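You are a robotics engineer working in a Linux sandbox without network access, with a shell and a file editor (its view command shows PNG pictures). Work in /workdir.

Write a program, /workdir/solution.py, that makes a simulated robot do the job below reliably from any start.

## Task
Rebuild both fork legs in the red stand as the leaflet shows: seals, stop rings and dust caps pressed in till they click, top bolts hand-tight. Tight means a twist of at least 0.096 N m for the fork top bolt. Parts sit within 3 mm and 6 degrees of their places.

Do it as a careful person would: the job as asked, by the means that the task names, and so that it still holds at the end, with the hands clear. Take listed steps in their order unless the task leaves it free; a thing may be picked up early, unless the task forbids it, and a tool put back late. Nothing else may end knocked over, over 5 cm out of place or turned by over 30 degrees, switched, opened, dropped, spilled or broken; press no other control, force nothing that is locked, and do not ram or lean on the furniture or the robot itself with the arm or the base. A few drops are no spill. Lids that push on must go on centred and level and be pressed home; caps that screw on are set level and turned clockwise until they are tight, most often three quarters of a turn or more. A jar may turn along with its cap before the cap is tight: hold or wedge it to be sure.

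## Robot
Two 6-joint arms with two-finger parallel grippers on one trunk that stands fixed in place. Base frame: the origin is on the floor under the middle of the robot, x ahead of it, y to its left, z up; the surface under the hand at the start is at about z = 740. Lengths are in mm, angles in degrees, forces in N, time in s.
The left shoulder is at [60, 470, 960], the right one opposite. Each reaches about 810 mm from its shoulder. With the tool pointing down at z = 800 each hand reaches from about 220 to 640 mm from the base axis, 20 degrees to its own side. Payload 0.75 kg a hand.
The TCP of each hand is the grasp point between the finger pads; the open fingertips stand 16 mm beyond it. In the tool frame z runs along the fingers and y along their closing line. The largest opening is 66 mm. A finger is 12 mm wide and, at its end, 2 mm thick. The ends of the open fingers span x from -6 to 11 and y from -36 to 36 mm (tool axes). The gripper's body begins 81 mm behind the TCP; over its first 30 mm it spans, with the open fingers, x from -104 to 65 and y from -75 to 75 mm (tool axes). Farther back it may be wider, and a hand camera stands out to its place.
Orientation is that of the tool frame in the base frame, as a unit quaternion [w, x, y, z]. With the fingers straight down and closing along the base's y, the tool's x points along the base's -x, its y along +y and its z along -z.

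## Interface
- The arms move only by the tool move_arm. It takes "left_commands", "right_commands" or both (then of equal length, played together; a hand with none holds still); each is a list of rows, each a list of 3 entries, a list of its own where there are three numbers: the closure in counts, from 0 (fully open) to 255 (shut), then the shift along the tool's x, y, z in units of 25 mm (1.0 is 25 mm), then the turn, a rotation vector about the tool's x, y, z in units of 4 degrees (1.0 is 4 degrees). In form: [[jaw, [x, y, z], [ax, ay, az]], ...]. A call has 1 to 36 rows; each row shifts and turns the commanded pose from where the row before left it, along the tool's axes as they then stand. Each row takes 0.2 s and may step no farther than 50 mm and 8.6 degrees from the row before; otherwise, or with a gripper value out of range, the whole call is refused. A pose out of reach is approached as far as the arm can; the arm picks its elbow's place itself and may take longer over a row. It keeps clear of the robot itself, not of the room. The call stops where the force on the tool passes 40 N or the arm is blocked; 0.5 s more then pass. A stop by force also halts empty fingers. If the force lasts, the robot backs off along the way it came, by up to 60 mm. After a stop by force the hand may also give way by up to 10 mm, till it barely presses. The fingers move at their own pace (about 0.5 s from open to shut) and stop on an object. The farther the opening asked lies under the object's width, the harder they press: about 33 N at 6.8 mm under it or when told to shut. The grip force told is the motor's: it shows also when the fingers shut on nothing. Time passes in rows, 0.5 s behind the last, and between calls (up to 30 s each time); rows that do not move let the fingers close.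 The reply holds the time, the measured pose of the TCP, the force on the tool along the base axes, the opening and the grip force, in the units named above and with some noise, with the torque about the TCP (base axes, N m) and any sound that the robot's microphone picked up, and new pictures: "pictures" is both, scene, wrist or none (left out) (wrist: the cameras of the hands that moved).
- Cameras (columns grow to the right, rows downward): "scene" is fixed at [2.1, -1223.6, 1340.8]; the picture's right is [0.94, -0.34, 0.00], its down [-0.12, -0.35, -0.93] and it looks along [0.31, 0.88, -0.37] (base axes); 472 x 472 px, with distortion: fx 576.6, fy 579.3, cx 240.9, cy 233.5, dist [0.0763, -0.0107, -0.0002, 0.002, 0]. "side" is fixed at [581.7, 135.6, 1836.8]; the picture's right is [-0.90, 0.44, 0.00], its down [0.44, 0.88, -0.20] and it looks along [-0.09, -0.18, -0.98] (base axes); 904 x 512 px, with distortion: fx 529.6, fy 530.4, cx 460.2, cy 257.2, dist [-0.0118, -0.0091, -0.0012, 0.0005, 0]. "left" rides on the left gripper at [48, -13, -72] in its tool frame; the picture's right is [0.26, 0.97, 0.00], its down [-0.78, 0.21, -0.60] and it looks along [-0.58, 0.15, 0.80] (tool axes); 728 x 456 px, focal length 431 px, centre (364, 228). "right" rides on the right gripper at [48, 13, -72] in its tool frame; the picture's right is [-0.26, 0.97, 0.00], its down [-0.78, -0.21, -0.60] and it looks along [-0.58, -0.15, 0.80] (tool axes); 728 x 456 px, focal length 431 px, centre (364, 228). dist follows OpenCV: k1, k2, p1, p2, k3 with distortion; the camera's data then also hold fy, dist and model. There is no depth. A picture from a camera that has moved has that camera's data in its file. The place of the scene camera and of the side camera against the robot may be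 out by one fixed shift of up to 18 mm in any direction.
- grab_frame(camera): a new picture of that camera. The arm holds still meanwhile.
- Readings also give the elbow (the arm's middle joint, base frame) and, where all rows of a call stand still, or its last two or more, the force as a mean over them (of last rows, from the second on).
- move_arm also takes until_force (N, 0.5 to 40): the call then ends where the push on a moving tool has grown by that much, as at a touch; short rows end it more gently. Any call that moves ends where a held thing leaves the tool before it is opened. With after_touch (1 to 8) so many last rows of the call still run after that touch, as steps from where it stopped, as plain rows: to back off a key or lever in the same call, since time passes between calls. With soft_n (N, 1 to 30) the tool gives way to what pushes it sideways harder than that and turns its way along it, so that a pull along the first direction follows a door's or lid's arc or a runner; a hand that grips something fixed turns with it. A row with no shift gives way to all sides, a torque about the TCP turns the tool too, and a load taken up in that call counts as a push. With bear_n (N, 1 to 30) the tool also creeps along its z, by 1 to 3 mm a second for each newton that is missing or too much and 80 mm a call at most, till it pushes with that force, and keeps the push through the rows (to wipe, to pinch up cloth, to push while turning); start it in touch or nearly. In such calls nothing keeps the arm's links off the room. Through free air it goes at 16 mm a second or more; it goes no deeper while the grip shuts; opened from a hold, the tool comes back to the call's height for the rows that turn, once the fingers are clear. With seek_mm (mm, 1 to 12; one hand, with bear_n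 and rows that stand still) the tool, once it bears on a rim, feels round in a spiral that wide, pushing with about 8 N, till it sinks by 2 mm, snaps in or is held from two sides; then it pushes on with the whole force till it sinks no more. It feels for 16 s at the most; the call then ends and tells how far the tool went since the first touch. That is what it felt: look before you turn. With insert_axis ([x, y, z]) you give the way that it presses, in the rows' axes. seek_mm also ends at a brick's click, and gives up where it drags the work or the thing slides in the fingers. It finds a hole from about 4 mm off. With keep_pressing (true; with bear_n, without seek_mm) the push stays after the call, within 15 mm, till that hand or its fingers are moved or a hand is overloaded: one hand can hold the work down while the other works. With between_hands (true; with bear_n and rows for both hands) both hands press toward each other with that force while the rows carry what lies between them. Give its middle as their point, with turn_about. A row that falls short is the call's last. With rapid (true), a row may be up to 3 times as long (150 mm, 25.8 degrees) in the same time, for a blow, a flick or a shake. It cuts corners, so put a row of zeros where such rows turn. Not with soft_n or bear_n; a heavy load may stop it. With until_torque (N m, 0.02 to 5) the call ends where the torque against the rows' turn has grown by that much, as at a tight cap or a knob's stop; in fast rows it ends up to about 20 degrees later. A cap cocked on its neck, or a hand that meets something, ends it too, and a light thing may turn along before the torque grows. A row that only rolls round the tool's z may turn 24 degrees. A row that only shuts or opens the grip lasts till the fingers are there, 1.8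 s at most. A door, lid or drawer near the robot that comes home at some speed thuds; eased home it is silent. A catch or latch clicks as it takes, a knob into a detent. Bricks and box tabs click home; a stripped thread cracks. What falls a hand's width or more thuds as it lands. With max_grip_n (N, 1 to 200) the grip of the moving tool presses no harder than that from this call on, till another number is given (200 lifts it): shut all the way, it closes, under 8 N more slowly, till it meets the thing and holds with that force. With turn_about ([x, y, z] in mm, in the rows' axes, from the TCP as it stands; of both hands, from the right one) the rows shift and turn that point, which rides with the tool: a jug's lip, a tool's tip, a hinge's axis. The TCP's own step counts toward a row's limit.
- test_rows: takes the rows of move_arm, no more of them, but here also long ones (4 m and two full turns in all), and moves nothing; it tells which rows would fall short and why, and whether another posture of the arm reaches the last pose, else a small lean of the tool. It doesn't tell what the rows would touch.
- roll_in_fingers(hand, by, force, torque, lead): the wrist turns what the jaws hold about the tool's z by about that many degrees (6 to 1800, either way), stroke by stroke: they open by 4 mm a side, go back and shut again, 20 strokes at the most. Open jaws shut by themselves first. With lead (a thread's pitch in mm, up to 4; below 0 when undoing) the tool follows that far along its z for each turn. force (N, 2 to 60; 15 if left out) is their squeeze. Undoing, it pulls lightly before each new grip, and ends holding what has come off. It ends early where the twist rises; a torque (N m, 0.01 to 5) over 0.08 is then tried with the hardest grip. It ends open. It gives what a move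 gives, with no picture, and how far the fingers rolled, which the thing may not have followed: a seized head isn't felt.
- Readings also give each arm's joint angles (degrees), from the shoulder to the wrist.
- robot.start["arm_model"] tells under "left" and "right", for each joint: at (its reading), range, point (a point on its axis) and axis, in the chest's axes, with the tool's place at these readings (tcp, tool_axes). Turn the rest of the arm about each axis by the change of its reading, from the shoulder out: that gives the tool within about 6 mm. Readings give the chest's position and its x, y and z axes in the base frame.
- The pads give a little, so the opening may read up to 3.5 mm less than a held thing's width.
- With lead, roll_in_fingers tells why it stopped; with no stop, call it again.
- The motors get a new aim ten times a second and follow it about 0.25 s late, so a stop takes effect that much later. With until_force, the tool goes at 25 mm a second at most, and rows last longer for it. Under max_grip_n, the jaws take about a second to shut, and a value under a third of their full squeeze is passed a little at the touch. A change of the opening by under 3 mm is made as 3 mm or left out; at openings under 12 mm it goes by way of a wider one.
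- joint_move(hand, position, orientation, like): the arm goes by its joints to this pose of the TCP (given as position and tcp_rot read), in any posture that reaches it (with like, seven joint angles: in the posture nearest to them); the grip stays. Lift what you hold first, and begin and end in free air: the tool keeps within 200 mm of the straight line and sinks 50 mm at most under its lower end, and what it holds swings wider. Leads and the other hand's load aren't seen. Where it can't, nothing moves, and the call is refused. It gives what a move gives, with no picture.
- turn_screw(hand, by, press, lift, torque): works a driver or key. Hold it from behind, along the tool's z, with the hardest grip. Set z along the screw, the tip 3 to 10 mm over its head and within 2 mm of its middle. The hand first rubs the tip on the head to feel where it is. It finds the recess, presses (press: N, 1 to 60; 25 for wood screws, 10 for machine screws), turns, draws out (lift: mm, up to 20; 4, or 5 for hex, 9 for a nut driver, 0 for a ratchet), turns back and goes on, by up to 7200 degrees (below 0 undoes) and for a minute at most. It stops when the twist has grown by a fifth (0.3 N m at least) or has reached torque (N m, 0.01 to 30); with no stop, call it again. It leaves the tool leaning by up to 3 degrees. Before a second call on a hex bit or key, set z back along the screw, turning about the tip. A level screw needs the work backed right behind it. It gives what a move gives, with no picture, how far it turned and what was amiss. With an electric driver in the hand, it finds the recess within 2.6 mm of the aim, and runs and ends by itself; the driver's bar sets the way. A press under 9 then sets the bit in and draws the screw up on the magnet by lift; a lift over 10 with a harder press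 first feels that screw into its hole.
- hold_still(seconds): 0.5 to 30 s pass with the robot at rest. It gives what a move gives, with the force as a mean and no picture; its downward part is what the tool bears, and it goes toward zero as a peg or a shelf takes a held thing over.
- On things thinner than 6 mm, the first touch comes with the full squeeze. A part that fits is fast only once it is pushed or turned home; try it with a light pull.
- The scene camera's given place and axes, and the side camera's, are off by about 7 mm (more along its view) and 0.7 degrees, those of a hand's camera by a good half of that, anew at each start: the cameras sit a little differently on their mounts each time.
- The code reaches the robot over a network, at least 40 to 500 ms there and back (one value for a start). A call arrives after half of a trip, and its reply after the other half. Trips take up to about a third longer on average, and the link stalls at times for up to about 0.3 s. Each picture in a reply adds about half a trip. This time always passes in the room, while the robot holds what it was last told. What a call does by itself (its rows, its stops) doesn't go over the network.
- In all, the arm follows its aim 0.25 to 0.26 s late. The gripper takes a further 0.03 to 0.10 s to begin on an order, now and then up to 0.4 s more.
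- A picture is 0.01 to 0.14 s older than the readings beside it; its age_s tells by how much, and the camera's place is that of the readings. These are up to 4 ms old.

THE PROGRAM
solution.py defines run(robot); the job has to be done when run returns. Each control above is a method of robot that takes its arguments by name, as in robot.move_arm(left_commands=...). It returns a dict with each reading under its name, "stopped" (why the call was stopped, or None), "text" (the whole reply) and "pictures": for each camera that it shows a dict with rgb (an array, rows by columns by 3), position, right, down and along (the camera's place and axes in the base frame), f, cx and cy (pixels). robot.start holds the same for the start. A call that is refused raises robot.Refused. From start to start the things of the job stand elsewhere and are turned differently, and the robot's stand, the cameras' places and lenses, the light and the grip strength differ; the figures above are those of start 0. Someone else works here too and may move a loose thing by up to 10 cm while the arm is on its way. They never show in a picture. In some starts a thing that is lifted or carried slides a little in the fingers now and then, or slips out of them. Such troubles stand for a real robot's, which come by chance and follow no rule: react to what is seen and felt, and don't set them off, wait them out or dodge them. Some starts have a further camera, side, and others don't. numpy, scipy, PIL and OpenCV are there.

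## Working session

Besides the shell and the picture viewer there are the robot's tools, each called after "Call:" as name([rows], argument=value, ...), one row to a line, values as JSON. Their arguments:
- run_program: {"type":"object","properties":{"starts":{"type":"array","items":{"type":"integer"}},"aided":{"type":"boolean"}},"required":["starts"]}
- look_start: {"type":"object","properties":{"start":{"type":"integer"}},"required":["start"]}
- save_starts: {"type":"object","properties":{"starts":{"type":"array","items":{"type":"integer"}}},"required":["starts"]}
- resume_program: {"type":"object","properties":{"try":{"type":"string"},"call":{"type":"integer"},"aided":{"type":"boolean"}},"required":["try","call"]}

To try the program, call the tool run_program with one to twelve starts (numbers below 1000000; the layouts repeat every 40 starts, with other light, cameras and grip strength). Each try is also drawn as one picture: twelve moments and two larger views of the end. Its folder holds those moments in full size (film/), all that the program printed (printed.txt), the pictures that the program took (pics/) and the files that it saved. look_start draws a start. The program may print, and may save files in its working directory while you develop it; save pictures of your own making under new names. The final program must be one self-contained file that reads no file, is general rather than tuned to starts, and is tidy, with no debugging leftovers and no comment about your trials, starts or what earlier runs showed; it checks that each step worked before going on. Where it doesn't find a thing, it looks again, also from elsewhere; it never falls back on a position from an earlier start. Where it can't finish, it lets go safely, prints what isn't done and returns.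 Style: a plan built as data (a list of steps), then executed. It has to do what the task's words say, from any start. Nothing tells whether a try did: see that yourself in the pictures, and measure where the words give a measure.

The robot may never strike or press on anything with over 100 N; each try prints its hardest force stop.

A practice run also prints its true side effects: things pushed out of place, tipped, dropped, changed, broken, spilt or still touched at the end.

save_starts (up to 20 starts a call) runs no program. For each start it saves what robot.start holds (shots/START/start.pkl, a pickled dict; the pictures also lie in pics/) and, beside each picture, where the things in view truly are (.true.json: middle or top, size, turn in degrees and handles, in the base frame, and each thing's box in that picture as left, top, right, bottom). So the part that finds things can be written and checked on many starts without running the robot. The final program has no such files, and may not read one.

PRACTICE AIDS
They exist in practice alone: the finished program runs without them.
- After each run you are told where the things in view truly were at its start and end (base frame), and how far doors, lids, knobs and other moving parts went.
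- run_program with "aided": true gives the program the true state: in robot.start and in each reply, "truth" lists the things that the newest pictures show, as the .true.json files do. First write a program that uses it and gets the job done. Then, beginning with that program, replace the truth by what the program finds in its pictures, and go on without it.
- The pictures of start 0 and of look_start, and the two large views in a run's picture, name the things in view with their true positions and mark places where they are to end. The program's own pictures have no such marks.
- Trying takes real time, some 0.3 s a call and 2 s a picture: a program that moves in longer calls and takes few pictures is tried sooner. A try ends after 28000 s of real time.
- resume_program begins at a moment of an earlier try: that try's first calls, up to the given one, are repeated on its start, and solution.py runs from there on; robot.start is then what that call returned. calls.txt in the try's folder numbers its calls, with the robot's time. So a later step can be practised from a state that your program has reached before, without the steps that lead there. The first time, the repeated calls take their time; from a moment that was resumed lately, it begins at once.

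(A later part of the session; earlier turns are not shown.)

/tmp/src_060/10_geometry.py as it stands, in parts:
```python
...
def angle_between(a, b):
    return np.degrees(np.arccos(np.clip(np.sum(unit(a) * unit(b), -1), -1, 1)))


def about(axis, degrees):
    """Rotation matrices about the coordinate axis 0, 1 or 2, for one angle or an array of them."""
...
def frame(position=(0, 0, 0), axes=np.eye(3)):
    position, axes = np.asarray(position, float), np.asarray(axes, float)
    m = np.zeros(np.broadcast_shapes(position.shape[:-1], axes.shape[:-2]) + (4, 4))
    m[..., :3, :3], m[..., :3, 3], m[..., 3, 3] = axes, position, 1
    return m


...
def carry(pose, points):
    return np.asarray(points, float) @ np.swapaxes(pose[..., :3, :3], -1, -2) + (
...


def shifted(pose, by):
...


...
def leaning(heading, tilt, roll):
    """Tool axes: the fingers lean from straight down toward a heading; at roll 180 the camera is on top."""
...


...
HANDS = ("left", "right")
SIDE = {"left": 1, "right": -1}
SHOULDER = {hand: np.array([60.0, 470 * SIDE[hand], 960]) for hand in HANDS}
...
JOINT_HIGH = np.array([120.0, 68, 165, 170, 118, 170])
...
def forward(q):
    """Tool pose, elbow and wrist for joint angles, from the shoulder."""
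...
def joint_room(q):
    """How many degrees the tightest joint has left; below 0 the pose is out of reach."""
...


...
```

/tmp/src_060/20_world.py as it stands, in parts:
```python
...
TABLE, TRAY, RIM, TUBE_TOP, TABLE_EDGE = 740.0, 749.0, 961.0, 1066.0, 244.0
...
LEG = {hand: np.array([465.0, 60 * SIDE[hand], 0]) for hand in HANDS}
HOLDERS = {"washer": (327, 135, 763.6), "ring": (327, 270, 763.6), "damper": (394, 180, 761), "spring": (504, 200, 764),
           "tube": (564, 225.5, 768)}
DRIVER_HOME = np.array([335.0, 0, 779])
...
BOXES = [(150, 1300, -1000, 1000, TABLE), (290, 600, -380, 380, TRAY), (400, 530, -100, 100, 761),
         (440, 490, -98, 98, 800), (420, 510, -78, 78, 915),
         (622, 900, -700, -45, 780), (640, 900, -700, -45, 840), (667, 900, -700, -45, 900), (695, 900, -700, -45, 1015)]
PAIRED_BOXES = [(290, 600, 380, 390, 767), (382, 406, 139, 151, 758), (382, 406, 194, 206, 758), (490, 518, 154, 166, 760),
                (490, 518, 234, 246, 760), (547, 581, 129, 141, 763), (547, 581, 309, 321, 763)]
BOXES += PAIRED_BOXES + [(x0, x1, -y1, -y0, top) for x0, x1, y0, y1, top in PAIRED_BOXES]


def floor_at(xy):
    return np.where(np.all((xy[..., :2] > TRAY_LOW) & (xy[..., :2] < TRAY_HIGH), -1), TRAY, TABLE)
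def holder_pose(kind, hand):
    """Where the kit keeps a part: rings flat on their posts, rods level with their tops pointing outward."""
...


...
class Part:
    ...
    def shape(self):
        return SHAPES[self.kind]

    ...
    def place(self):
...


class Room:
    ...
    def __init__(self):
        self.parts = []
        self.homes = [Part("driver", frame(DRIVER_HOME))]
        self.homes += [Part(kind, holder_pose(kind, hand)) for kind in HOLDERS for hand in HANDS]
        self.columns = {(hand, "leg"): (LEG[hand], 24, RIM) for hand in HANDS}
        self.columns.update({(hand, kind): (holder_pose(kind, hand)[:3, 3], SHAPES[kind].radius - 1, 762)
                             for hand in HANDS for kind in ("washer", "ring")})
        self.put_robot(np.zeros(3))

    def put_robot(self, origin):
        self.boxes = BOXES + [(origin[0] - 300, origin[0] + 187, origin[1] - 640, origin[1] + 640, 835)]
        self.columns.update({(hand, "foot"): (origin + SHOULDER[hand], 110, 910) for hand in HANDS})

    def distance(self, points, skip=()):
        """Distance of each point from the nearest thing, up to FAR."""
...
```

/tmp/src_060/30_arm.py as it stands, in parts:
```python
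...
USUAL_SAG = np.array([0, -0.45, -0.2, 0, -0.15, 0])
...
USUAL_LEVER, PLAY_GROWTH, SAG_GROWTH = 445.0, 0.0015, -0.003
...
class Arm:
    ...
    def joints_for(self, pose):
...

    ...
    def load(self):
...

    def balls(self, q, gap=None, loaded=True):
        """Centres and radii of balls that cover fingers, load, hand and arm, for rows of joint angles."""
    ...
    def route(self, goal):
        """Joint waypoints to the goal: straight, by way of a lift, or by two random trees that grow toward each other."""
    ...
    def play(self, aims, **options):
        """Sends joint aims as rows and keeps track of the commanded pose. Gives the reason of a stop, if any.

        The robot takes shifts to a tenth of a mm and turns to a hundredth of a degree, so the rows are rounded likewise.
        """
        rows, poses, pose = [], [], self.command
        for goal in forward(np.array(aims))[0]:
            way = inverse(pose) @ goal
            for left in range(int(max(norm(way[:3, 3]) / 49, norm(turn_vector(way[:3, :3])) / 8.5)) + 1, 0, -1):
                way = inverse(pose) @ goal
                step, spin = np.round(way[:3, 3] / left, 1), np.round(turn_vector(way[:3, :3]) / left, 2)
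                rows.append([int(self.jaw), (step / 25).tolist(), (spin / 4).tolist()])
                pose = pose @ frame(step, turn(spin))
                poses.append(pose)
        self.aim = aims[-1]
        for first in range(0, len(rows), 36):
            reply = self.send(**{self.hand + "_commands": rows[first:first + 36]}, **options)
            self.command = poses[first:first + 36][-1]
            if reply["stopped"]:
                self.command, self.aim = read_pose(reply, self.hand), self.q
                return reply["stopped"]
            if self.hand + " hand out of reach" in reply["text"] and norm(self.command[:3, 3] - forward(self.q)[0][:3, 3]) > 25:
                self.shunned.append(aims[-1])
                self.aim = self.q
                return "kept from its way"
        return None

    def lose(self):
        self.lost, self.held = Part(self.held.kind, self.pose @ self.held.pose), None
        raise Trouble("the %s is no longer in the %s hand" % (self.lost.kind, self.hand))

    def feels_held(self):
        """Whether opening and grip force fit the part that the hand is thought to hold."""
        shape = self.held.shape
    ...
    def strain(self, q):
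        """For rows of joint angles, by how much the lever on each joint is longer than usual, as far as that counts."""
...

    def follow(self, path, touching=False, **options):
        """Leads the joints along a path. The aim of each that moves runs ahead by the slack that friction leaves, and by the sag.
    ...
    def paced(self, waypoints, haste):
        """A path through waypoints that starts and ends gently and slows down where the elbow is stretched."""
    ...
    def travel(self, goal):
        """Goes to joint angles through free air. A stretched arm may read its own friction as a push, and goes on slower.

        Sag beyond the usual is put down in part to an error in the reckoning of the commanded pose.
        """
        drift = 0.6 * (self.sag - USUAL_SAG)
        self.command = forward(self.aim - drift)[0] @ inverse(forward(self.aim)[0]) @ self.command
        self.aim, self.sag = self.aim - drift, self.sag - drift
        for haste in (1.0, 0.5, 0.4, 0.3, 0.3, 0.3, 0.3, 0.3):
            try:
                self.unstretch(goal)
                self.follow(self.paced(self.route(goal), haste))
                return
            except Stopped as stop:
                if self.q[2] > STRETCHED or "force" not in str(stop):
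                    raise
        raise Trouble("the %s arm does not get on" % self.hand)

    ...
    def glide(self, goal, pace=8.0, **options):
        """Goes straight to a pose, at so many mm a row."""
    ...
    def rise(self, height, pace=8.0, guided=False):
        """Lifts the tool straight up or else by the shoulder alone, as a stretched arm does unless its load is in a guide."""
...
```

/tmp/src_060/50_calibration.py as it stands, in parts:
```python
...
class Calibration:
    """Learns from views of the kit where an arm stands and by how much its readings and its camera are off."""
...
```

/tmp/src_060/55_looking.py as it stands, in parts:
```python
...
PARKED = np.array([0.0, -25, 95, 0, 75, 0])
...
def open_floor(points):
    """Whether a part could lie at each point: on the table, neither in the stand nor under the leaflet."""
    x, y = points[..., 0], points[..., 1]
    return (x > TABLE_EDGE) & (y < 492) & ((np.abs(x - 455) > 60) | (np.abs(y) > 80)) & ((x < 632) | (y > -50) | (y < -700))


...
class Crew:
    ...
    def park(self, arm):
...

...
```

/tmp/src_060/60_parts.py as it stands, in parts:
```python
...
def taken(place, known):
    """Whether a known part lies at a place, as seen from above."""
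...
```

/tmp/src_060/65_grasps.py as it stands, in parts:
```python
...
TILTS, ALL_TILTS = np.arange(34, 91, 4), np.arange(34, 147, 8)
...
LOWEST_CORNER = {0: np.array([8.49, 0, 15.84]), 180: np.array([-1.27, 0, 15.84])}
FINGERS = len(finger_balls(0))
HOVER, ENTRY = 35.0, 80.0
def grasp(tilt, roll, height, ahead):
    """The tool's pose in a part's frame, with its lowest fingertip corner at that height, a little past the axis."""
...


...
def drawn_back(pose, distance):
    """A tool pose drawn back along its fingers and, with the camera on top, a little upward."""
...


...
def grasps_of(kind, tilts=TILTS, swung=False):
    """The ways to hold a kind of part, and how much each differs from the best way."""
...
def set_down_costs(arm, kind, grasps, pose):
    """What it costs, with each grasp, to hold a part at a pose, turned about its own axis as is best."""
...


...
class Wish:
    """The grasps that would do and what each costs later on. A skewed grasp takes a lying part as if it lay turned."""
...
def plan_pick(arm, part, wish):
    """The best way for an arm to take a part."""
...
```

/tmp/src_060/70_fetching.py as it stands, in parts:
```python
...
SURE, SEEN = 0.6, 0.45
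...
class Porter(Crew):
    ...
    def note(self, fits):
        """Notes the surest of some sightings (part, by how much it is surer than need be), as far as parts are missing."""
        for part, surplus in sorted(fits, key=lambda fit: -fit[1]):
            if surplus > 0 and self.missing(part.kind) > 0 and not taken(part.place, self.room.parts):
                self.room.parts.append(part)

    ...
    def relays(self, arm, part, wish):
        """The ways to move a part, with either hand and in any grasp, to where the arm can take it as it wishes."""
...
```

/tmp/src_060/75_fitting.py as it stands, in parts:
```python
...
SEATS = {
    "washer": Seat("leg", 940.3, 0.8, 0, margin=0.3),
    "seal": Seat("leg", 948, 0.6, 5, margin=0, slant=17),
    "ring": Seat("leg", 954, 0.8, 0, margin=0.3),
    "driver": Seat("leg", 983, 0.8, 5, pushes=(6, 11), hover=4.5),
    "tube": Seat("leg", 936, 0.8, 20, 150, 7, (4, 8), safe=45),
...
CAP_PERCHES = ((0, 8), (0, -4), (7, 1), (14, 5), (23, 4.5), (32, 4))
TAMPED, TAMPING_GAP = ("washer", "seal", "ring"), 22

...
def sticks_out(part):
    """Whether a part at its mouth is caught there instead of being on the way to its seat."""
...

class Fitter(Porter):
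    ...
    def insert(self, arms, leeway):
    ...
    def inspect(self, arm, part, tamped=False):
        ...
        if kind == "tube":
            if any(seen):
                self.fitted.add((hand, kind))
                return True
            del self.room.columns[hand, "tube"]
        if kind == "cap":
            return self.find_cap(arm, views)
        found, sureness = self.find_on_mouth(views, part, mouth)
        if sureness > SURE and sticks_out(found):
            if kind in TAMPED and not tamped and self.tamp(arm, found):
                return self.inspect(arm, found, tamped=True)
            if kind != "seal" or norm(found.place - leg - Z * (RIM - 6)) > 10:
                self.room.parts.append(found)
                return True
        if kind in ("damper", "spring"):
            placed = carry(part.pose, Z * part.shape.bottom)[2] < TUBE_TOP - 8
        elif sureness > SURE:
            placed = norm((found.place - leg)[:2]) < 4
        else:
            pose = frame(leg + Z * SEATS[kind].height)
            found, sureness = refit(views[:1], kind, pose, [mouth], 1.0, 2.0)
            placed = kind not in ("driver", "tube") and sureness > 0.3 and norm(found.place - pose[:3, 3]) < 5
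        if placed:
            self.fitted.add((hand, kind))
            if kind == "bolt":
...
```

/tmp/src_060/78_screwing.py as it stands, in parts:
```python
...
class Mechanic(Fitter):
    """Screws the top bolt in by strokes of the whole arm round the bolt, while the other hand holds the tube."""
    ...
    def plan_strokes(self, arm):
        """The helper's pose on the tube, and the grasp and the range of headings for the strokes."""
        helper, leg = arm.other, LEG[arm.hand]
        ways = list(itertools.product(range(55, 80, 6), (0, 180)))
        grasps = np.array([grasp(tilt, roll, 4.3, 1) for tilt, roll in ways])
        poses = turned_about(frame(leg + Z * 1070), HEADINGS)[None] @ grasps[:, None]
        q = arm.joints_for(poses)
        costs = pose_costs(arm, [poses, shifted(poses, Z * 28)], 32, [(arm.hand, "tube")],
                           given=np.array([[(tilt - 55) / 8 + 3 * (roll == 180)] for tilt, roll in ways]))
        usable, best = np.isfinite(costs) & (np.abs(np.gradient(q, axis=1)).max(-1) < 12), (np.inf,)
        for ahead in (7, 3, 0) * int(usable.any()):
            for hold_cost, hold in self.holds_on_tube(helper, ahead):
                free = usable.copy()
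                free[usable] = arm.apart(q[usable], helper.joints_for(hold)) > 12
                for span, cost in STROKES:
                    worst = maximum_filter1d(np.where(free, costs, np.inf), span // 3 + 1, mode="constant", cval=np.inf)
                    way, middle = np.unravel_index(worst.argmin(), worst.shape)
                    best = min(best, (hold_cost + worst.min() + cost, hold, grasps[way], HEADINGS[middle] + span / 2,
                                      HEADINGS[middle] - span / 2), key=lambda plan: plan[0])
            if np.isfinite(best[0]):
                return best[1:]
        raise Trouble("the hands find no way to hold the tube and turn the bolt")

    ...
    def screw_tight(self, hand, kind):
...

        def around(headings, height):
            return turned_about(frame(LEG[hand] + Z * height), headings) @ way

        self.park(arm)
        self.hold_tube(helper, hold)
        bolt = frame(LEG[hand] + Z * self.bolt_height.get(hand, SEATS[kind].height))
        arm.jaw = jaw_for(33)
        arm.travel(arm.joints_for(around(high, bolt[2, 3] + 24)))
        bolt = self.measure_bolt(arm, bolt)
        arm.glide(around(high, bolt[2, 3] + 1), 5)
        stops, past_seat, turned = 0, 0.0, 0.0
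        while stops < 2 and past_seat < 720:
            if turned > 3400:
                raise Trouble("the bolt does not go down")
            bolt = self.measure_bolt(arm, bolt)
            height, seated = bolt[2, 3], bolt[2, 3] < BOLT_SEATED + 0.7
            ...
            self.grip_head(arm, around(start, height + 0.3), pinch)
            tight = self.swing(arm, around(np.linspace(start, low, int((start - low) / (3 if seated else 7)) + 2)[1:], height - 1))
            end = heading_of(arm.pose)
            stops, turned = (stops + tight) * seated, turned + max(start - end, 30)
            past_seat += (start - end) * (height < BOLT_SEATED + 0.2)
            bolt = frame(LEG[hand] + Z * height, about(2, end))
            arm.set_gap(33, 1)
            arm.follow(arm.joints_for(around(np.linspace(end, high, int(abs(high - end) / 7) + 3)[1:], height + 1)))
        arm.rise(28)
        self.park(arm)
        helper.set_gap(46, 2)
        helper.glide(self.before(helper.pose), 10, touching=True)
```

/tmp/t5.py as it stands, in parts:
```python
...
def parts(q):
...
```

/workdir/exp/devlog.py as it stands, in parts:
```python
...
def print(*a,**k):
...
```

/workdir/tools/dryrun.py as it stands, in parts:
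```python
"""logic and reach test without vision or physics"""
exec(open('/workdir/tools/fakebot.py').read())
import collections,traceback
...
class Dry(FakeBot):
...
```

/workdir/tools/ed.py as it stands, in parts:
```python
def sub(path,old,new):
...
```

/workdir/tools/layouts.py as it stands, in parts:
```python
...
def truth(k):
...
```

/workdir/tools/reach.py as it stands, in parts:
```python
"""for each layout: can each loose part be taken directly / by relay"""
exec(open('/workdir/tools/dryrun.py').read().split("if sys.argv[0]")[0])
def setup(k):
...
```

```bash
cd /workdir; cat > /tmp/e1.py <<'E'
import sys; sys.path.insert(0,'/workdir/tools')
from ed import *
A='/workdir/src/30_arm.py'
sub(A,'''                self.shunned.append(aims[-1])
                self.aim = self.q
                return "kept from its way"
        return None
''','''                self.shunned.append(aims[-1])
                self.resume()
                return "kept from its way"
        return None

    def resume(self):
        """Takes the pose in which the arm has come to rest for the commanded one."""
        self.sag = USUAL_SAG.copy()
        self.aim = self.q + self.sag + SAG_GROWTH * self.strain(self.q)
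        self.command = forward(self.aim)[0]
''')
sub(A,'''                self.follow(self.paced(self.route(goal), haste))
                return
''','''                self.follow(self.paced(self.route(goal), haste))
                if haste < 1 or np.abs(self.q - goal).max() < 2.5:
                    return
                self.resume()
''')
F='/workdir/src/75_fitting.py'
sub(F,'''        if sureness > SURE and sticks_out(found):''','''        if sureness > SURE_ON_MOUTH.get(kind, SURE) and sticks_out(found):''')
sub(F,'''        if kind in ("damper", "spring"):
            placed = carry(part.pose, Z * part.shape.bottom)[2] < TUBE_TOP - 8
''','''        if kind in ("damper", "spring", "spacer"):
            placed = carry(part.pose, Z * part.shape.bottom)[2] < TUBE_TOP - SEATS[kind].entry / 2
''')
sub(F,'''TAMPED, TAMPING_GAP =''','''# The tube's bright rim looks much like a spacer.
SURE_ON_MOUTH = {"spacer": 0.75}
TAMPED, TAMPING_GAP =''')
S='/workdir/src/78_screwing.py'
sub(S,'[poses, shifted(poses, Z * 28)], 32','[poses, drawn_back(poses, HOVER)], 32')
sub(S,'arm.travel(arm.joints_for(around(high, bolt[2, 3] + 24)))','arm.travel(arm.joints_for(drawn_back(around(high, bolt[2, 3] + 2), HOVER)))')
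sub(S,'''        arm.rise(28)
        self.park(arm)''','''        arm.glide(drawn_back(arm.pose, HOVER))
        self.park(arm)''')
W='/workdir/src/20_world.py'
sub(W,'''         (440, 490, -98, 98, 800), (420, 510, -78, 78, 915),
         (622, 900, -700, -45, 780), (640, 900, -700, -45, 840), (667, 900, -700, -45, 900), (695, 900, -700, -45, 1015)]
''','''         (440, 490, -98, 98, 800), (420, 510, -78, 78, 915)]
''')
sub(W,'''for x0, x1, y0, y1, top in PAIRED_BOXES]
''','''for x0, x1, y0, y1, top in PAIRED_BOXES]
# The leaflet leans back behind the right half of the tray: the least x that it may have up to each height.
LEAFLET_STEPS, LEAFLET_SPAN = ((622, 780), (640, 840), (667, 900), (695, 1015)), (-700, -45)
''')
sub(W,'''        self.put_robot(np.zeros(3))

    def put_robot(self, origin):
        self.boxes = BOXES + [(origin[0] - 300, origin[0] + 187, origin[1] - 640, origin[1] + 640, 835)]
        self.columns.update({(hand, "foot"): (origin + SHOULDER[hand], 110, 910) for hand in HANDS})
''','''        self.setback = 0.0
        self.put_robot(np.zeros(3))

    def put_robot(self, origin):
        self.plinth = (origin[0] - 300, origin[0] + 187, origin[1] - 640, origin[1] + 640, 835)
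        self.columns.update({(hand, "foot"): (origin + SHOULDER[hand], 110, 910) for hand in HANDS})

    def add(self, part):
        """Notes a loose part. One that lies behind the tray shows that the leaflet stands farther back."""
        self.parts.append(part)
        if part.place[1] < LEAFLET_SPAN[1] + 50:
            self.setback = np.clip(part.place[0] + 15 - LEAFLET_STEPS[0][0], self.setback, 40)

    @property
    def boxes(self):
        return BOXES + [self.plinth] + [(x + self.setback, 900, *LEAFLET_SPAN, top) for x, top in LEAFLET_STEPS]
''')
sub('/workdir/src/70_fetching.py','''not taken(part.place, self.room.parts):
                self.room.parts.append(part)''','''not taken(part.place, self.room.parts):
                self.room.add(part)''')
sub('/workdir/src/55_looking.py','''((x < 632) | (y > -50) | (y < -700))''','''((x < 645) | (y > -50) | (y < -700))''')
E
python3 /tmp/e1.py; grep -n "boxes" src/*.py tools/dryrun.py; cat tools/dryrun.py
```

```text
src/20_world.py:44:    """What the arms have to keep clear of: boxes, upright columns and the loose parts.
src/20_world.py:71:    def boxes(self):
src/20_world.py:85:        for x0, x1, y0, y1, top in self.boxes:
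"""logic and reach test without vision or physics"""
exec(open('/workdir/tools/fakebot.py').read())
import collections,traceback
KIND={'spring spacer':'spacer','fork oil seal':'seal','fork dust cap':'cap','fork top bolt':'bolt'}
def parts_of(k):
    d=kit(k); P=[Part(kind,holder_pose(kind,h)) for h in HANDS for kind in HOLDERS]+[Part('driver',frame(DRIVER_HOME))]
    for t in truth(k):
        if t['name'] in KIND:
            c=np.array(t['centre'])-d; R=np.eye(3)
            if t['tilt']>50: R=about(2,t['yaw']+(-90 if k==3 else 90))@about(1,t['tilt'])
            elif t['tilt']>1: R=about(1,-t['tilt']) if c[0]<400 else about(1,t['tilt'])
            P.append(Part(KIND[t['name']],frame(c,R)))
    rng=np.random.default_rng(k)
    for kind in ('cap','bolt','seal','spacer'):
        while sum(p.kind==kind for p in P)<2:
            c=np.array([rng.uniform(320,480),rng.uniform(-460,-110),0]); c[2]=floor_at(c[:2])-SHAPES[kind].bottom
            r=Room(); r.parts=P
            if r.distance(c[None]+Z*25+circle(30))[0:].min()>16 and not any(taken(c+e,P) for e in circle(32)) and abs(abs(c[1])-385)>32: P.append(Part(kind,frame(c)))
    return P
class Dry(FakeBot):
    def move_arm(s,**kw):
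        r=super().move_arm(**kw)
        for h in HANDS:
            if s.jaw[h]==255: r[h+'_finger_gap']=s.width[h]
        if s.snap: r['text']='heard: snap'; s.snap=False
        return r
def dry(k,verbose=False):
    d=kit(k); bot=Dry(k); bot.width={h:25.3 for h in HANDS}; bot.snap=False; m=Mechanic(bot); t0=time.time(); g=globals(); notes=[]
    for h in HANDS: m.calibrations[h]=Calibration(m.arms[h],d+[4,0,0])
    m.room.put_robot(-d); m.room.parts=parts_of(k)
    g['anchor']=lambda *a,**k:True; g['fit_together']=lambda v,kn,s,p,*a:p; g['refit']=lambda v,kind,p,*a,**k:(Part(kind,p),.55)
    View.__init__=lambda s,arm,p:s.__dict__.update(arm=arm,camera=arm.pose@arm.mount)
    m.find_in_hand=lambda *a:True; m.search=lambda *a:None; View.shows=lambda s,p,*a:np.ones(len(p),bool); m.find_cap=lambda *a:True
    grip=m.grip
    def grip2(arm,part): bot.width[arm.hand]=HANDLING[part.kind].width-1; grip(arm,part)
    m.grip=grip2
    def push(s,point,forces): bot.snap=len(forces)>1
    Arm.push=push
    def inspect(arm,part):
        leg=LEG[arm.hand]; kind=part.kind
        if kind=='tube': m.room.columns[arm.hand,'tube']=(leg,13,TUBE_TOP)
        m.views_of(arm,leg+Z*mouth_of(arm.hand,'cap' if kind=='tube' else kind)[0].top,35 if kind in OUT_IN_THE_OPEN else 65)
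        if kind in('seal',) and not m.tamp(arm,Part(kind,frame(leg+Z*(mouth_of(arm.hand,kind)[0].top+3),about(0,20)))): notes.append('untamped '+arm.hand[0]+kind)
        if kind=='cap': m.cap_height[arm.hand]=965; m.room.columns[arm.hand,'cap']=(leg,20,CAP_TOP)
        if kind=='bolt': m.room.columns[arm.hand,'tube']=(leg,13,TUBE_TOP+19)
        m.fitted.add((arm.hand,kind)); return True
    m.inspect=inspect; relay=m.make_handy
    def relay2(arm,part,*a):
        r=relay(arm,part,*a)
        if r is not part: notes.append('relay %s to %s'%(part.kind,r.place.round().tolist()))
        return r
    m.make_handy=relay2; plan=m.plan_strokes; state={}
    def plan2(arm):
        r=plan(arm); bot.width={arm.hand:18.3,arm.other.hand:25.3}; state['z']=1069.; notes.append('strokes %s tilt %.0f roll %s %d..%d'%(arm.hand[0],angle_between(r[1][:3,2],-Z),r[1][2,0]>0,r[2],r[3])); return r
    m.plan_strokes=plan2
    def mb(arm,b): state['z']=max(state['z']-.4,1067.5); return frame(LEG[arm.hand]+Z*state['z'],b[:3,:3])
    m.measure_bolt=mb; watch=m.watch
    def watch2(arm,t):
        r=watch(arm,t)
        if len(r)<2: notes.append('unwatched '+arm.hand[0]+'-'+arm.held.kind)
        return r
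    m.watch=watch2; move=bot.move_arm; worst=[99,None]
    for step in make_plan(m):
        t=bot.t; c=time.time()
        try:
            for a in step.actions: a(m,step.leg,step.kind)
        except Trouble as e:
            notes.append('%s-%s: %s'%(step.leg[0],step.kind,e))
            if verbose: traceback.print_exc()
            for a in m.arms.values(): a.held=None; a.claims=[]
            try: recover(m)
            except Trouble as e: notes.append('RECOVER %s'%e)
        if verbose: print(step.leg,step.kind,'%.0f s, cpu %.1f'%(bot.t-t,time.time()-c))
    print(k,d[:2].astype(int),'sim %.0f calls %d pics %d cpu %.0f'%(bot.t,bot.calls,bot.pics,time.time()-t0),'; '.join(notes),flush=True)
if sys.argv[0].endswith('dryrun.py'):
    for k in sys.argv[1:]:
        if k!='-v': dry(int(k),'-v' in sys.argv)
```

```bash
cd /workdir; cat > tools/farpick.py <<'E'
import sys; sys.argv[0]='x'
exec(open('/workdir/tools/dryrun.py').read())
for k,hand,kind,pose in ((36,'right','bolt',frame([629.1,-209.1,751.2],about(2,-3)@about(1,104))),(3,'right','bolt',frame([633,-24,752],about(2,10)@about(1,104))),(3,'right','bolt',frame([633,-24,752],about(2,170)@about(1,104))),(28,'right','spacer',frame([622,-239,750],about(1,90))),(34,'left','bolt',frame([631,294,752],about(1,104)))):
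    d=kit(k); bot=Dry(k); m=Mechanic(bot)
    for h in HANDS: m.calibrations[h]=Calibration(m.arms[h],d+[4,0,0])
    m.room.put_robot(-d); part=Part(kind,pose); m.room.add(part); arm=m.arms[hand]
    m.room.parts+=[Part(x,holder_pose(x,'left')) for x in HOLDERS]+[Part('driver',frame(DRIVER_HOME))]
    m.room.columns[hand,'tube']=(LEG[hand],13,TUBE_TOP)
    for a in m.arms.values(): a.q=PARKED.copy()
    grasps,costs=grasps_of(kind); spot=LEG[hand]+Z*1085
    wish=Wish(grasps,costs+set_down_costs(arm,kind,grasps_of(kind,swung=True)[0],frame(spot)))
    t=time.time(); R=sorted(m.relays(arm,part,wish),key=lambda r:r[0])
    print(k,kind,'setback',m.room.setback,'direct',plan_pick(arm,part,wish).cost,[(round(r[0],1),r[1].hand,r[2].skew,r[3][:3,3].round().tolist(),r[3][2,2].round(1)) for r in R[:3]],'%.0f s'%(time.time()-t))
    if R and np.isfinite(R[0][0]):
        p=plan_pick(R[0][1],part,R[0][2]); T=part.pose@p.grasp; print('   gap',p.gap,'cost',p.cost,'tool z',T[:3,2].round(2),'x',T[:3,0].round(2),'q',R[0][1].joints_for(T).round())
E
cd tools; OMP_NUM_THREADS=1 timeout 500 python3 farpick.py
```

```text
36 bolt setback 22.100000000000023 direct inf [(np.float64(8.5), 'right', 0, [420.0, -280.0, 761.0], np.float64(-0.2)), (np.float64(8.5), 'right', 0, [420.0, -280.0, 761.0], np.float64(-0.2)), (np.float64(8.5), 'right', 0, [420.0, -280.0, 761.0], np.float64(-0.2))] 17 s
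   gap 38.4 cost 0.21440546698510202 tool z [ 0.67 -0.04 -0.74] x [-0.74  0.04 -0.67] q [ 31.  52.  75. -55.  27.  79.]
3 bolt setback 26.0 direct inf [] 7 s
3 bolt setback 26.0 direct inf [] 7 s
28 spacer setback 15.0 direct 4.491799692041254 [(np.float64(13.0), 'right', 0, [420.0, -280.0, 758.0], np.float64(0.0)), (np.float64(13.0), 'right', 0, [420.0, -280.0, 758.0], np.float64(0.0)), (np.float64(13.0), 'right', 0, [420.0, -280.0, 758.0], np.float64(0.0))] 23 s
   gap 36.0 cost 2.6967656891518605 tool z [ 0.64  0.   -0.77] x [0.77 0.   0.64] q [  19.   61.   56.  -27.   27. -141.]
34 bolt setback 0.0 direct inf [(np.float64(8.8), 'left', 0, [420.0, 300.0, 761.0], np.float64(-0.2)), (np.float64(8.8), 'left', 0, [420.0, 300.0, 761.0], np.float64(-0.2)), (np.float64(8.8), 'left', 0, [420.0, 300.0, 761.0], np.float64(-0.2))] 15 s
   gap 38.4 cost 0.4950239920929067 tool z [ 0.56  0.   -0.83] x [-0.83  0.   -0.56] q [-14.  53.  69.  18.  26. -28.]
```

```bash
cd /workdir; cat > tools/farpick2.py <<'E'
import sys; sys.argv[0]='x'
exec(open('/workdir/tools/dryrun.py').read())
k,hand,kind=3,'right','bolt'
print([t for t in truth(3) if 'bolt' in t['name']])
for pose in (frame([633,-24,752],about(2,0)@about(1,104)),):
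  for setback,tube in ((26,1),(60,1),(200,1),(26,0),(200,0)):
    d=kit(k); bot=Dry(k); m=Mechanic(bot)
    for h in HANDS: m.calibrations[h]=Calibration(m.arms[h],d+[4,0,0])
    m.room.put_robot(-d); part=Part(kind,pose); m.room.add(part); m.room.setback=setback
    if tube: m.room.columns[hand,'tube']=(LEG[hand],13,TUBE_TOP)
    for a in m.arms.values(): a.q=PARKED.copy()
    grasps=grasps_of(kind,ALL_TILTS)[0]
    print(setback,tube,[(h,s,round(plan_pick(m.arms[h],part,Wish(grasps,np.zeros(len(grasps)),s)).cost,1)) for h in HANDS for s in (0,20,40,-20,-40)])
    for h,s in (('right',40),('right',20),('left',-40)):
        p=plan_pick(m.arms[h],part,Wish(grasps,np.zeros(len(grasps)),s))
        if p.grasp is not None: T=part.pose@p.grasp; print('  ',h,s,'gap',p.gap,'tool z',T[:3,2].round(2),'x',T[:3,0].round(2),'q',m.arms[h].joints_for(T).round())
E
cd tools; OMP_NUM_THREADS=1 timeout 500 python3 farpick2.py | sed 's/np.float64//g'; grep -n "JOINT_LOW\|BODY_BALLS\|def joint_room" -A2 ../src/10_geometry.py | head -40
```

```text
[{'name': 'fork top bolt', 'centre': [633.0, -24.0, 753.0], 'size': [26.0, 26.0, 25.0], 'yaw': 93.0, 'tilt': 108, 'foot_top_z': [737.0, 769.0]}]
26 1 [('left', 0, inf), ('left', 20, inf), ('left', 40, inf), ('left', -20, inf), ('left', -40, inf), ('right', 0, inf), ('right', 20, inf), ('right', 40, inf), ('right', -20, inf), ('right', -40, inf)]
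60 1 [('left', 0, inf), ('left', 20, inf), ('left', 40, inf), ('left', -20, inf), ('left', -40, inf), ('right', 0, inf), ('right', 20, inf), ('right', 40, inf), ('right', -20, inf), ('right', -40, inf)]
200 1 [('left', 0, inf), ('left', 20, inf), ('left', 40, inf), ('left', -20, inf), ('left', -40, inf), ('right', 0, inf), ('right', 20, inf), ('right', 40, inf), ('right', -20, inf), ('right', -40, inf)]
26 0 [('left', 0, inf), ('left', 20, inf), ('left', 40, inf), ('left', -20, inf), ('left', -40, inf), ('right', 0, inf), ('right', 20, inf), ('right', 40, inf), ('right', -20, inf), ('right', -40, inf)]
200 0 [('left', 0, inf), ('left', 20, inf), ('left', 40, inf), ('left', -20, inf), ('left', -40, inf), ('right', 0, inf), ('right', 20, inf), ('right', 40, inf), ('right', -20, inf), ('right', -40, inf)]
111:JOINT_LOW = np.array([-120.0, -95, 24, -170, 9, -170])
112-JOINT_HIGH = np.array([120.0, 68, 165, 170, 118, 170])
113-FULL_GAP = 66.0
--
144:def joint_room(q):
145-    """How many degrees the tightest joint has left; below 0 the pose is out of reach."""
146:    return np.minimum(q - JOINT_LOW, JOINT_HIGH - q).min(-1)
147-
148-
--
165:BODY_BALLS = np.array(
166-    [[x, y, -87, 14] for x in (-9, 9) for y in range(-63, 64, 21)]
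167-    + [[x, y, z, 13] for x, z in ((-32, -91), (-52, -98), (-72, -102), (-93, -106), (-102, -112)) for y in (-12, 12)]
```

```bash
cd /workdir; sed -n 100,169p src/10_geometry.py; cat > tools/farpick3.py <<'E'
import sys; sys.argv[0]='x'
exec(open('/workdir/tools/dryrun.py').read())
k=3
d=kit(k); bot=Dry(k); m=Mechanic(bot)
for h in HANDS: m.calibrations[h]=Calibration(m.arms[h],d+[4,0,0])
m.room.put_robot(-d); m.room.setback=26
for h in HANDS:
  arm=m.arms[h]; print(h,arm.base)
  for tilt in range(20,85,10):
    row=[]
    for head in range(10,71,10):
        best=(-99,-99)
        for roll in (0,180):
            R=leaning(head*-SIDE[h],tilt,roll); T=frame(np.array([636,-24,745])-R@LOWEST_CORNER[roll],R); q=arm.joints_for(T)
            c,r=arm.balls(q[None],36,False); cl=(m.room.distance(c)-r)[0]
            best=max(best,(min(joint_room(q),0).round(),cl[FINGERS:].min().round(),q[2].round(),q[4].round()))
        row.append('%16s'%(' '.join('%d'%x for x in np.nan_to_num(best))))
    print(tilt,*row)
E
cd tools; OMP_NUM_THREADS=1 timeout 500 python3 farpick3.py
```

```text
    a = np.arange(count) * 2 * np.pi / count
    return np.c_[radius * np.cos(a), radius * np.sin(a), np.full(count, float(height))]


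# ---------------------------------------------------------------------------------------------------- the robot's build

HANDS = ("left", "right")
SIDE = {"left": 1, "right": -1}
SHOULDER = {hand: np.array([60.0, 470 * SIDE[hand], 960]) for hand in HANDS}
UPPER_ARM, FOREARM, WRIST_TO_TCP = np.array([60.0, 0, 300]), 300.0, 199.7
READING_SIGN = {"left": np.array([-1.0, 1, 1, -1, 1, -1]), "right": np.ones(6)}
JOINT_LOW = np.array([-120.0, -95, 24, -170, 9, -170])
JOINT_HIGH = np.array([120.0, 68, 165, 170, 118, 170])
FULL_GAP = 66.0


def forward(q):
    """Tool pose, elbow and wrist for joint angles, from the shoulder."""
    q = np.asarray(q, float)
    upper = about(2, q[..., 0]) @ about(1, q[..., 1])
    fore = upper @ about(1, q[..., 2])
    elbow = upper @ UPPER_ARM
    wrist = elbow + FOREARM * fore[..., 2]
    axes = fore @ about(2, q[..., 3]) @ about(1, q[..., 4]) @ about(2, q[..., 5])
    return frame(wrist + WRIST_TO_TCP * axes[..., 2], axes), elbow, wrist


def backward(pose):
    """Joint angles (elbow up, wrist bent forward) for tool poses given from the shoulder."""
    axes = pose[..., :3, :3]
    w = pose[..., :3, 3] - WRIST_TO_TCP * axes[..., 2]
    upper, d = norm(UPPER_ARM), norm(w)
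    waist = np.degrees(np.arctan2(w[..., 1], w[..., 0]))
    slope = np.degrees(np.arctan2(norm(w[..., :2]), w[..., 2]))
    at_shoulder = np.degrees(np.arccos(np.clip((upper ** 2 + d * d - FOREARM ** 2) / (2 * upper * d), -1, 1)))
    at_wrist = np.degrees(np.arccos(np.clip((FOREARM ** 2 + d * d - upper ** 2) / (2 * FOREARM * d), -1, 1)))
    shoulder = slope - at_shoulder - np.degrees(np.arctan2(UPPER_ARM[0], UPPER_ARM[2]))
    m = np.swapaxes(about(2, waist) @ about(1, slope + at_wrist), -1, -2) @ axes
    return np.stack([waist, shoulder, slope + at_wrist - shoulder,
                     np.degrees(np.arctan2(m[..., 1, 2], m[..., 0, 2])),
                     np.degrees(np.arccos(np.clip(m[..., 2, 2], -1, 1))),
                     np.degrees(np.arctan2(m[..., 2, 1], -m[..., 2, 0]))], -1)


def joint_room(q):
    """How many degrees the tightest joint has left; below 0 the pose is out of reach."""
    return np.minimum(q - JOINT_LOW, JOINT_HIGH - q).min(-1)


def jacobian(q):
    """Shift (mm) and turn (degrees) of the tool for a degree of each joint."""
    poses = forward(np.vstack([q, q + 1e-3 * np.eye(6)]))[0]
    return 1e3 * np.c_[poses[1:, :3, 3] - poses[0, :3, 3], turn_vector(poses[1:, :3, :3] @ poses[0, :3, :3].T)].T


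def finger_balls(gap):
    """Balls (x, y, z, radius) on the faces of both fingers, in the tool frame."""
    tip = np.array([[-1.3, 0, 15.8], [8.5, 0, 15.8], [8.5, 2.2, 15.8], [-1.3, 2.2, 15.8]])
    root = np.array([[-24.0, 6, -47], [24, 6, -47], [21, 27, -47], [-21, 27, -47]])
    rings = [tip + (root - tip) * share for share in (0, 0.08, 0.17, 0.3, 0.45, 0.62, 0.8, 1)]
    one = np.vstack(rings + [(ring + np.roll(ring, 1, 0)) / 2 for ring in rings[3:]])
    one = np.vstack([np.c_[one, np.zeros(len(one))], [[x, 16, -56, 12] for x in (-16, 0, 17)]]) + [0, gap / 2, 0, 0]
    return np.vstack([one, one * [1, -1, 1, 1]])


BODY_BALLS = np.array(
    [[x, y, -87, 14] for x in (-9, 9) for y in range(-63, 64, 21)]
    + [[x, y, z, 13] for x, z in ((-32, -91), (-52, -98), (-72, -102), (-93, -106), (-102, -112)) for y in (-12, 12)]
    + [[x, y, z, 13] for x, z in ((30, -90), (48, -83), (52, -100), (32, -112)) for y in (-18, 0, 18)]
    + [[0, 0, z, 34] for z in (-125, -155, -185, -205)], float)
left [ 56. 470. 960.]
20    -13 -42 11 73    -13 -37 11 71    -13 -26 11 69    -13 -24 11 69    -13 -29 11 69    -13 -33 11 70    -13 -36 11 72
30    -13 -38 11 64    -13 -33 11 61    -13 -23 11 59    -13 -18 11 58    -13 -14 11 59    -13 -17 11 60    -13 -20 11 63
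40    -15 -42 11 55    -15 -42 11 50    -15 -35 11 47    -15 -32 11 46    -15 -12 11 47     -15 -7 11 50     -15 -8 11 55
50    -17 -65 11 48    -17 -62 11 41    -16 -54 14 33    -12 -34 24 26    -15 -20 17 32    -17 -12 11 40    -17 -11 11 47
60    -20 -74 11 42    -13 -76 27 27     -8 -51 36 15      -6 -40 41 5      -8 -2 37 14     -13 -5 25 27    -20 -16 11 41
70    -23 -68 11 39    -12 -72 34 26     -8 -46 44 16     -7 -29 46 11     -8 -20 44 15    -12 -20 35 25    -23 -22 11 38
80    -27 -77 11 40    -16 -66 34 32    -11 -52 44 27    -10 -40 47 25    -11 -40 45 27    -15 -40 36 31    -27 -38 11 39
right [  56. -470.  960.]
20    -13 -22 11 72    -13 -12 11 70     -13 -2 11 69     -13 -3 11 69     -13 -8 11 70    -13 -12 11 71    -13 -13 11 73
30    -13 -23 11 63    -13 -16 11 60     -13 -7 11 58     -13 -4 11 58     -13 -4 11 59     -13 -4 11 61     -13 -4 11 65
40    -15 -38 11 54    -11 -41 21 44     -6 -22 30 36       -5 2 32 35       -7 4 27 39     -15 -7 11 51     -15 -8 11 56Traceback (most recent call last):
  File "/workdir/tools/farpick3.py", line 16, in <module>
    best=max(best,(min(joint_room(q),0).round(),cl[FINGERS:].min().round(),q[2].round(),q[4].round()))
                   ^^^^^^^^^^^^^^^^^^^^^^^^^^
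AttributeError: 'int' object has no attribute 'round'
```

```bash
cd /workdir/tools; sed -i 's/min(joint_room(q),0).round()/round(float(min(joint_room(q),0)))/; s/for h in HANDS:$/for h in ["right"]:/; s/range(20,85,10)/range(40,76,5)/; s/range(10,71,10)/range(30,66,5)/; s/q\[2\].round(),q\[4\].round()/q[1].round(),q[2].round(),q[4].round()/; s/%16s/%18s/' farpick3.py; OMP_NUM_THREADS=1 timeout 500 python3 farpick3.py; python3 - <<'E'
import pickle
s=pickle.load(open('/workdir/shots/3/start.pkl','rb'))
m=s['arm_model']['right']
print([j['range'] for j in m['joints']] if 'joints' in m else m.keys())
E
```

```text
right [  56. -470.  960.]
40    -6 -22 74 30 36    -5 -10 73 32 35      -5 2 73 32 35      -6 5 74 30 36      -7 4 75 27 39    -11 -2 79 21 44    -15 -7 83 11 51    -15 -8 83 11 54
45    -2 -17 70 41 25     -2 -7 70 39 26      -2 4 70 39 26     -2 -3 70 42 25     -3 -6 71 39 28     -5 -5 73 36 32     -7 -6 75 30 38   -13 -13 81 19 46
50     0 -15 68 46 17      0 -5 68 47 15       0 6 68 47 15      0 12 68 46 17      -1 9 69 44 21    -2 -12 70 44 25    -4 -12 72 39 31    -7 -12 75 33 37
55     0 -18 67 52 10      -3 -6 67 53 6       -3 2 67 53 6       0 2 67 52 10       0 0 68 50 15      -1 0 69 47 21     -3 -1 71 43 27    -6 -10 74 37 34
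60      0 -16 67 56 9     -4 -40 67 58 5     -4 -40 67 58 5       0 -7 67 56 9     0 -11 68 54 14    -1 -11 69 51 20    -3 -11 71 47 26    -5 -10 73 42 32
65     0 -19 67 59 14     0 -18 67 60 12     0 -13 67 60 12     0 -11 67 59 14     0 -14 68 57 18    -1 -14 69 54 22    -3 -15 71 50 27    -6 -12 74 45 33
70     0 -23 68 61 21    -1 -68 69 62 21    -1 -68 69 62 21     0 -20 68 61 21    -1 -20 69 59 23    -2 -20 70 56 26    -4 -20 72 52 30    -7 -20 75 46 35
75    -2 -30 70 61 28    -3 -81 70 62 28    -3 -81 70 62 28    -2 -30 70 61 28    -3 -30 71 59 29    -4 -30 72 56 32    -6 -30 74 52 35    -8 -30 76 47 38
dict_keys(['at', 'range', 'point', 'axis', 'slides', 'tcp', 'tool_axes'])
```

```bash
cd /workdir; python3 - <<'E'
import pickle
s=pickle.load(open('/workdir/shots/3/start.pkl','rb'))
print(s['arm_model']['right']['range'])
E
grep -n "68" src/*.py | grep -v "968\|1068\|768" | cut -c1-170; python3 - <<'E'
import pickle,glob,sys,numpy as np
sys.path.insert(0,'/workdir/tools')
from nudges import load
rows=[]
for r in glob.glob('/workdir/runs/05[5-9]*')+glob.glob('/workdir/runs/060*'):
    try: N=load(r.split('/')[-1])
    except Exception: continue
    for d in N:
        if d['goal'][1]>64: rows.append((round(d['goal'][1],1),round(d['q1'][1],1),round(d['q1'][2]),d['held'],r[-12:]))
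print(len(rows),sorted(rows,key=lambda r:-r[0])[:12])
E
```

```text
[[-175.0, 175.0], [-104.0, 70.0], [0.0, 0.0], [2.0, 178.0], [-175.0, 175.0], [-105.0, 126.0], [-175.0, 175.0]]
src/10_geometry.py:112:JOINT_HIGH = np.array([120.0, 68, 165, 170, 118, 170])
src/70_fetching.py:5:SURE_OF = {"ring": 0.45, "damper": 0.52, "spring": 0.55, "spacer": 0.68}
9 [(np.float64(64.4), np.float64(64.3), 44, None, '057_start171'), (np.float64(64.4), np.float64(64.4), 52, None, '060_start153'), (np.float64(64.2), np.float64(64.2), 52, None, '060_start153'), (np.float64(64.2), np.float64(64.1), 52, None, '060_start153'), (np.float64(64.1), np.float64(64.1), 53, None, '060_start153'), (np.float64(64.1), np.float64(64.1), 52, None, '060_start153'), (np.float64(64.1), np.float64(64.1), 52, None, '060_start153'), (np.float64(64.0), np.float64(64.0), 47, None, '055_start130'), (np.float64(64.0), np.float64(64.0), 39, 'tube', '055_start130')]
```

```bash
cd /workdir; cat > tools/farpick2.py <<'E'
import sys; sys.argv[0]='x'
exec(open('/workdir/tools/dryrun.py').read())
k,hand,kind=3,'right','bolt'
pose=frame([633,-24,752.5],about(2,3)@about(1,106))
for lim,heights in ((68,(3,)),(69,(3,)),(68,(-3,)),(69,(-3,)),(68,(-7,))):
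    JOINT_HIGH[1]=lim
    d=kit(k); bot=Dry(k); m=Mechanic(bot)
    for h in HANDS: m.calibrations[h]=Calibration(m.arms[h],d+[4,0,0])
    m.room.put_robot(-d); part=Part(kind,pose); m.room.add(part)
    m.room.columns[hand,'tube']=(LEG[hand],13,TUBE_TOP)
    for a in m.arms.values(): a.q=PARKED.copy()
    for tilts in (ALL_TILTS,np.arange(34,163,4)):
      grasps=np.array([grasp(t,r,h,1) for t in tilts for r in (0,180) for h in heights])
      out=[]
      for s in (20,30,40,50):
        p=plan_pick(m.arms[hand],part,Wish(grasps,np.zeros(len(grasps)),s))
        if p.grasp is not None: T=part.pose@p.grasp; out.append('skew %d cost %.0f tilt %.0f z %s q %s'%(s,p.cost,angle_between(p.grasp[:3,2],-Z),T[:3,2].round(2),m.arms[hand].joints_for(T).round()))
      print(lim,heights,len(tilts),out[:2])
E
cd tools; OMP_NUM_THREADS=1 timeout 500 python3 farpick2.py
```

```text
68 (3,) 15 []
68 (3,) 33 []
69 (3,) 15 []
69 (3,) 33 []
68 (-3,) 15 ['skew 20 cost 61 tilt 133 z [ 0.49  0.58 -0.65] q [34. 67. 47. 35. 21.  7.]']
68 (-3,) 33 ['skew 20 cost 61 tilt 133 z [ 0.49  0.58 -0.65] q [34. 67. 47. 35. 21.  7.]', 'skew 30 cost 68 tilt 132 z [ 0.5   0.64 -0.58] q [ 33.  66.  52.  61.  18. -25.]']
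69 (-3,) 15 ['skew 20 cost 61 tilt 133 z [ 0.49  0.58 -0.65] q [34. 67. 47. 35. 21.  7.]']
69 (-3,) 33 ['skew 20 cost 61 tilt 133 z [ 0.49  0.58 -0.65] q [34. 67. 47. 35. 21.  7.]', 'skew 30 cost 68 tilt 132 z [ 0.5   0.64 -0.58] q [ 33.  66.  52.  61.  18. -25.]']
68 (-7,) 15 []
68 (-7,) 33 ['skew 20 cost 63 tilt 127 z [ 0.42  0.65 -0.64] q [32. 68. 46. 49. 26. -1.]', 'skew 30 cost 47 tilt 129 z [ 0.44  0.65 -0.62] q [ 32.  67.  49.  52.  24. -17.]']
```

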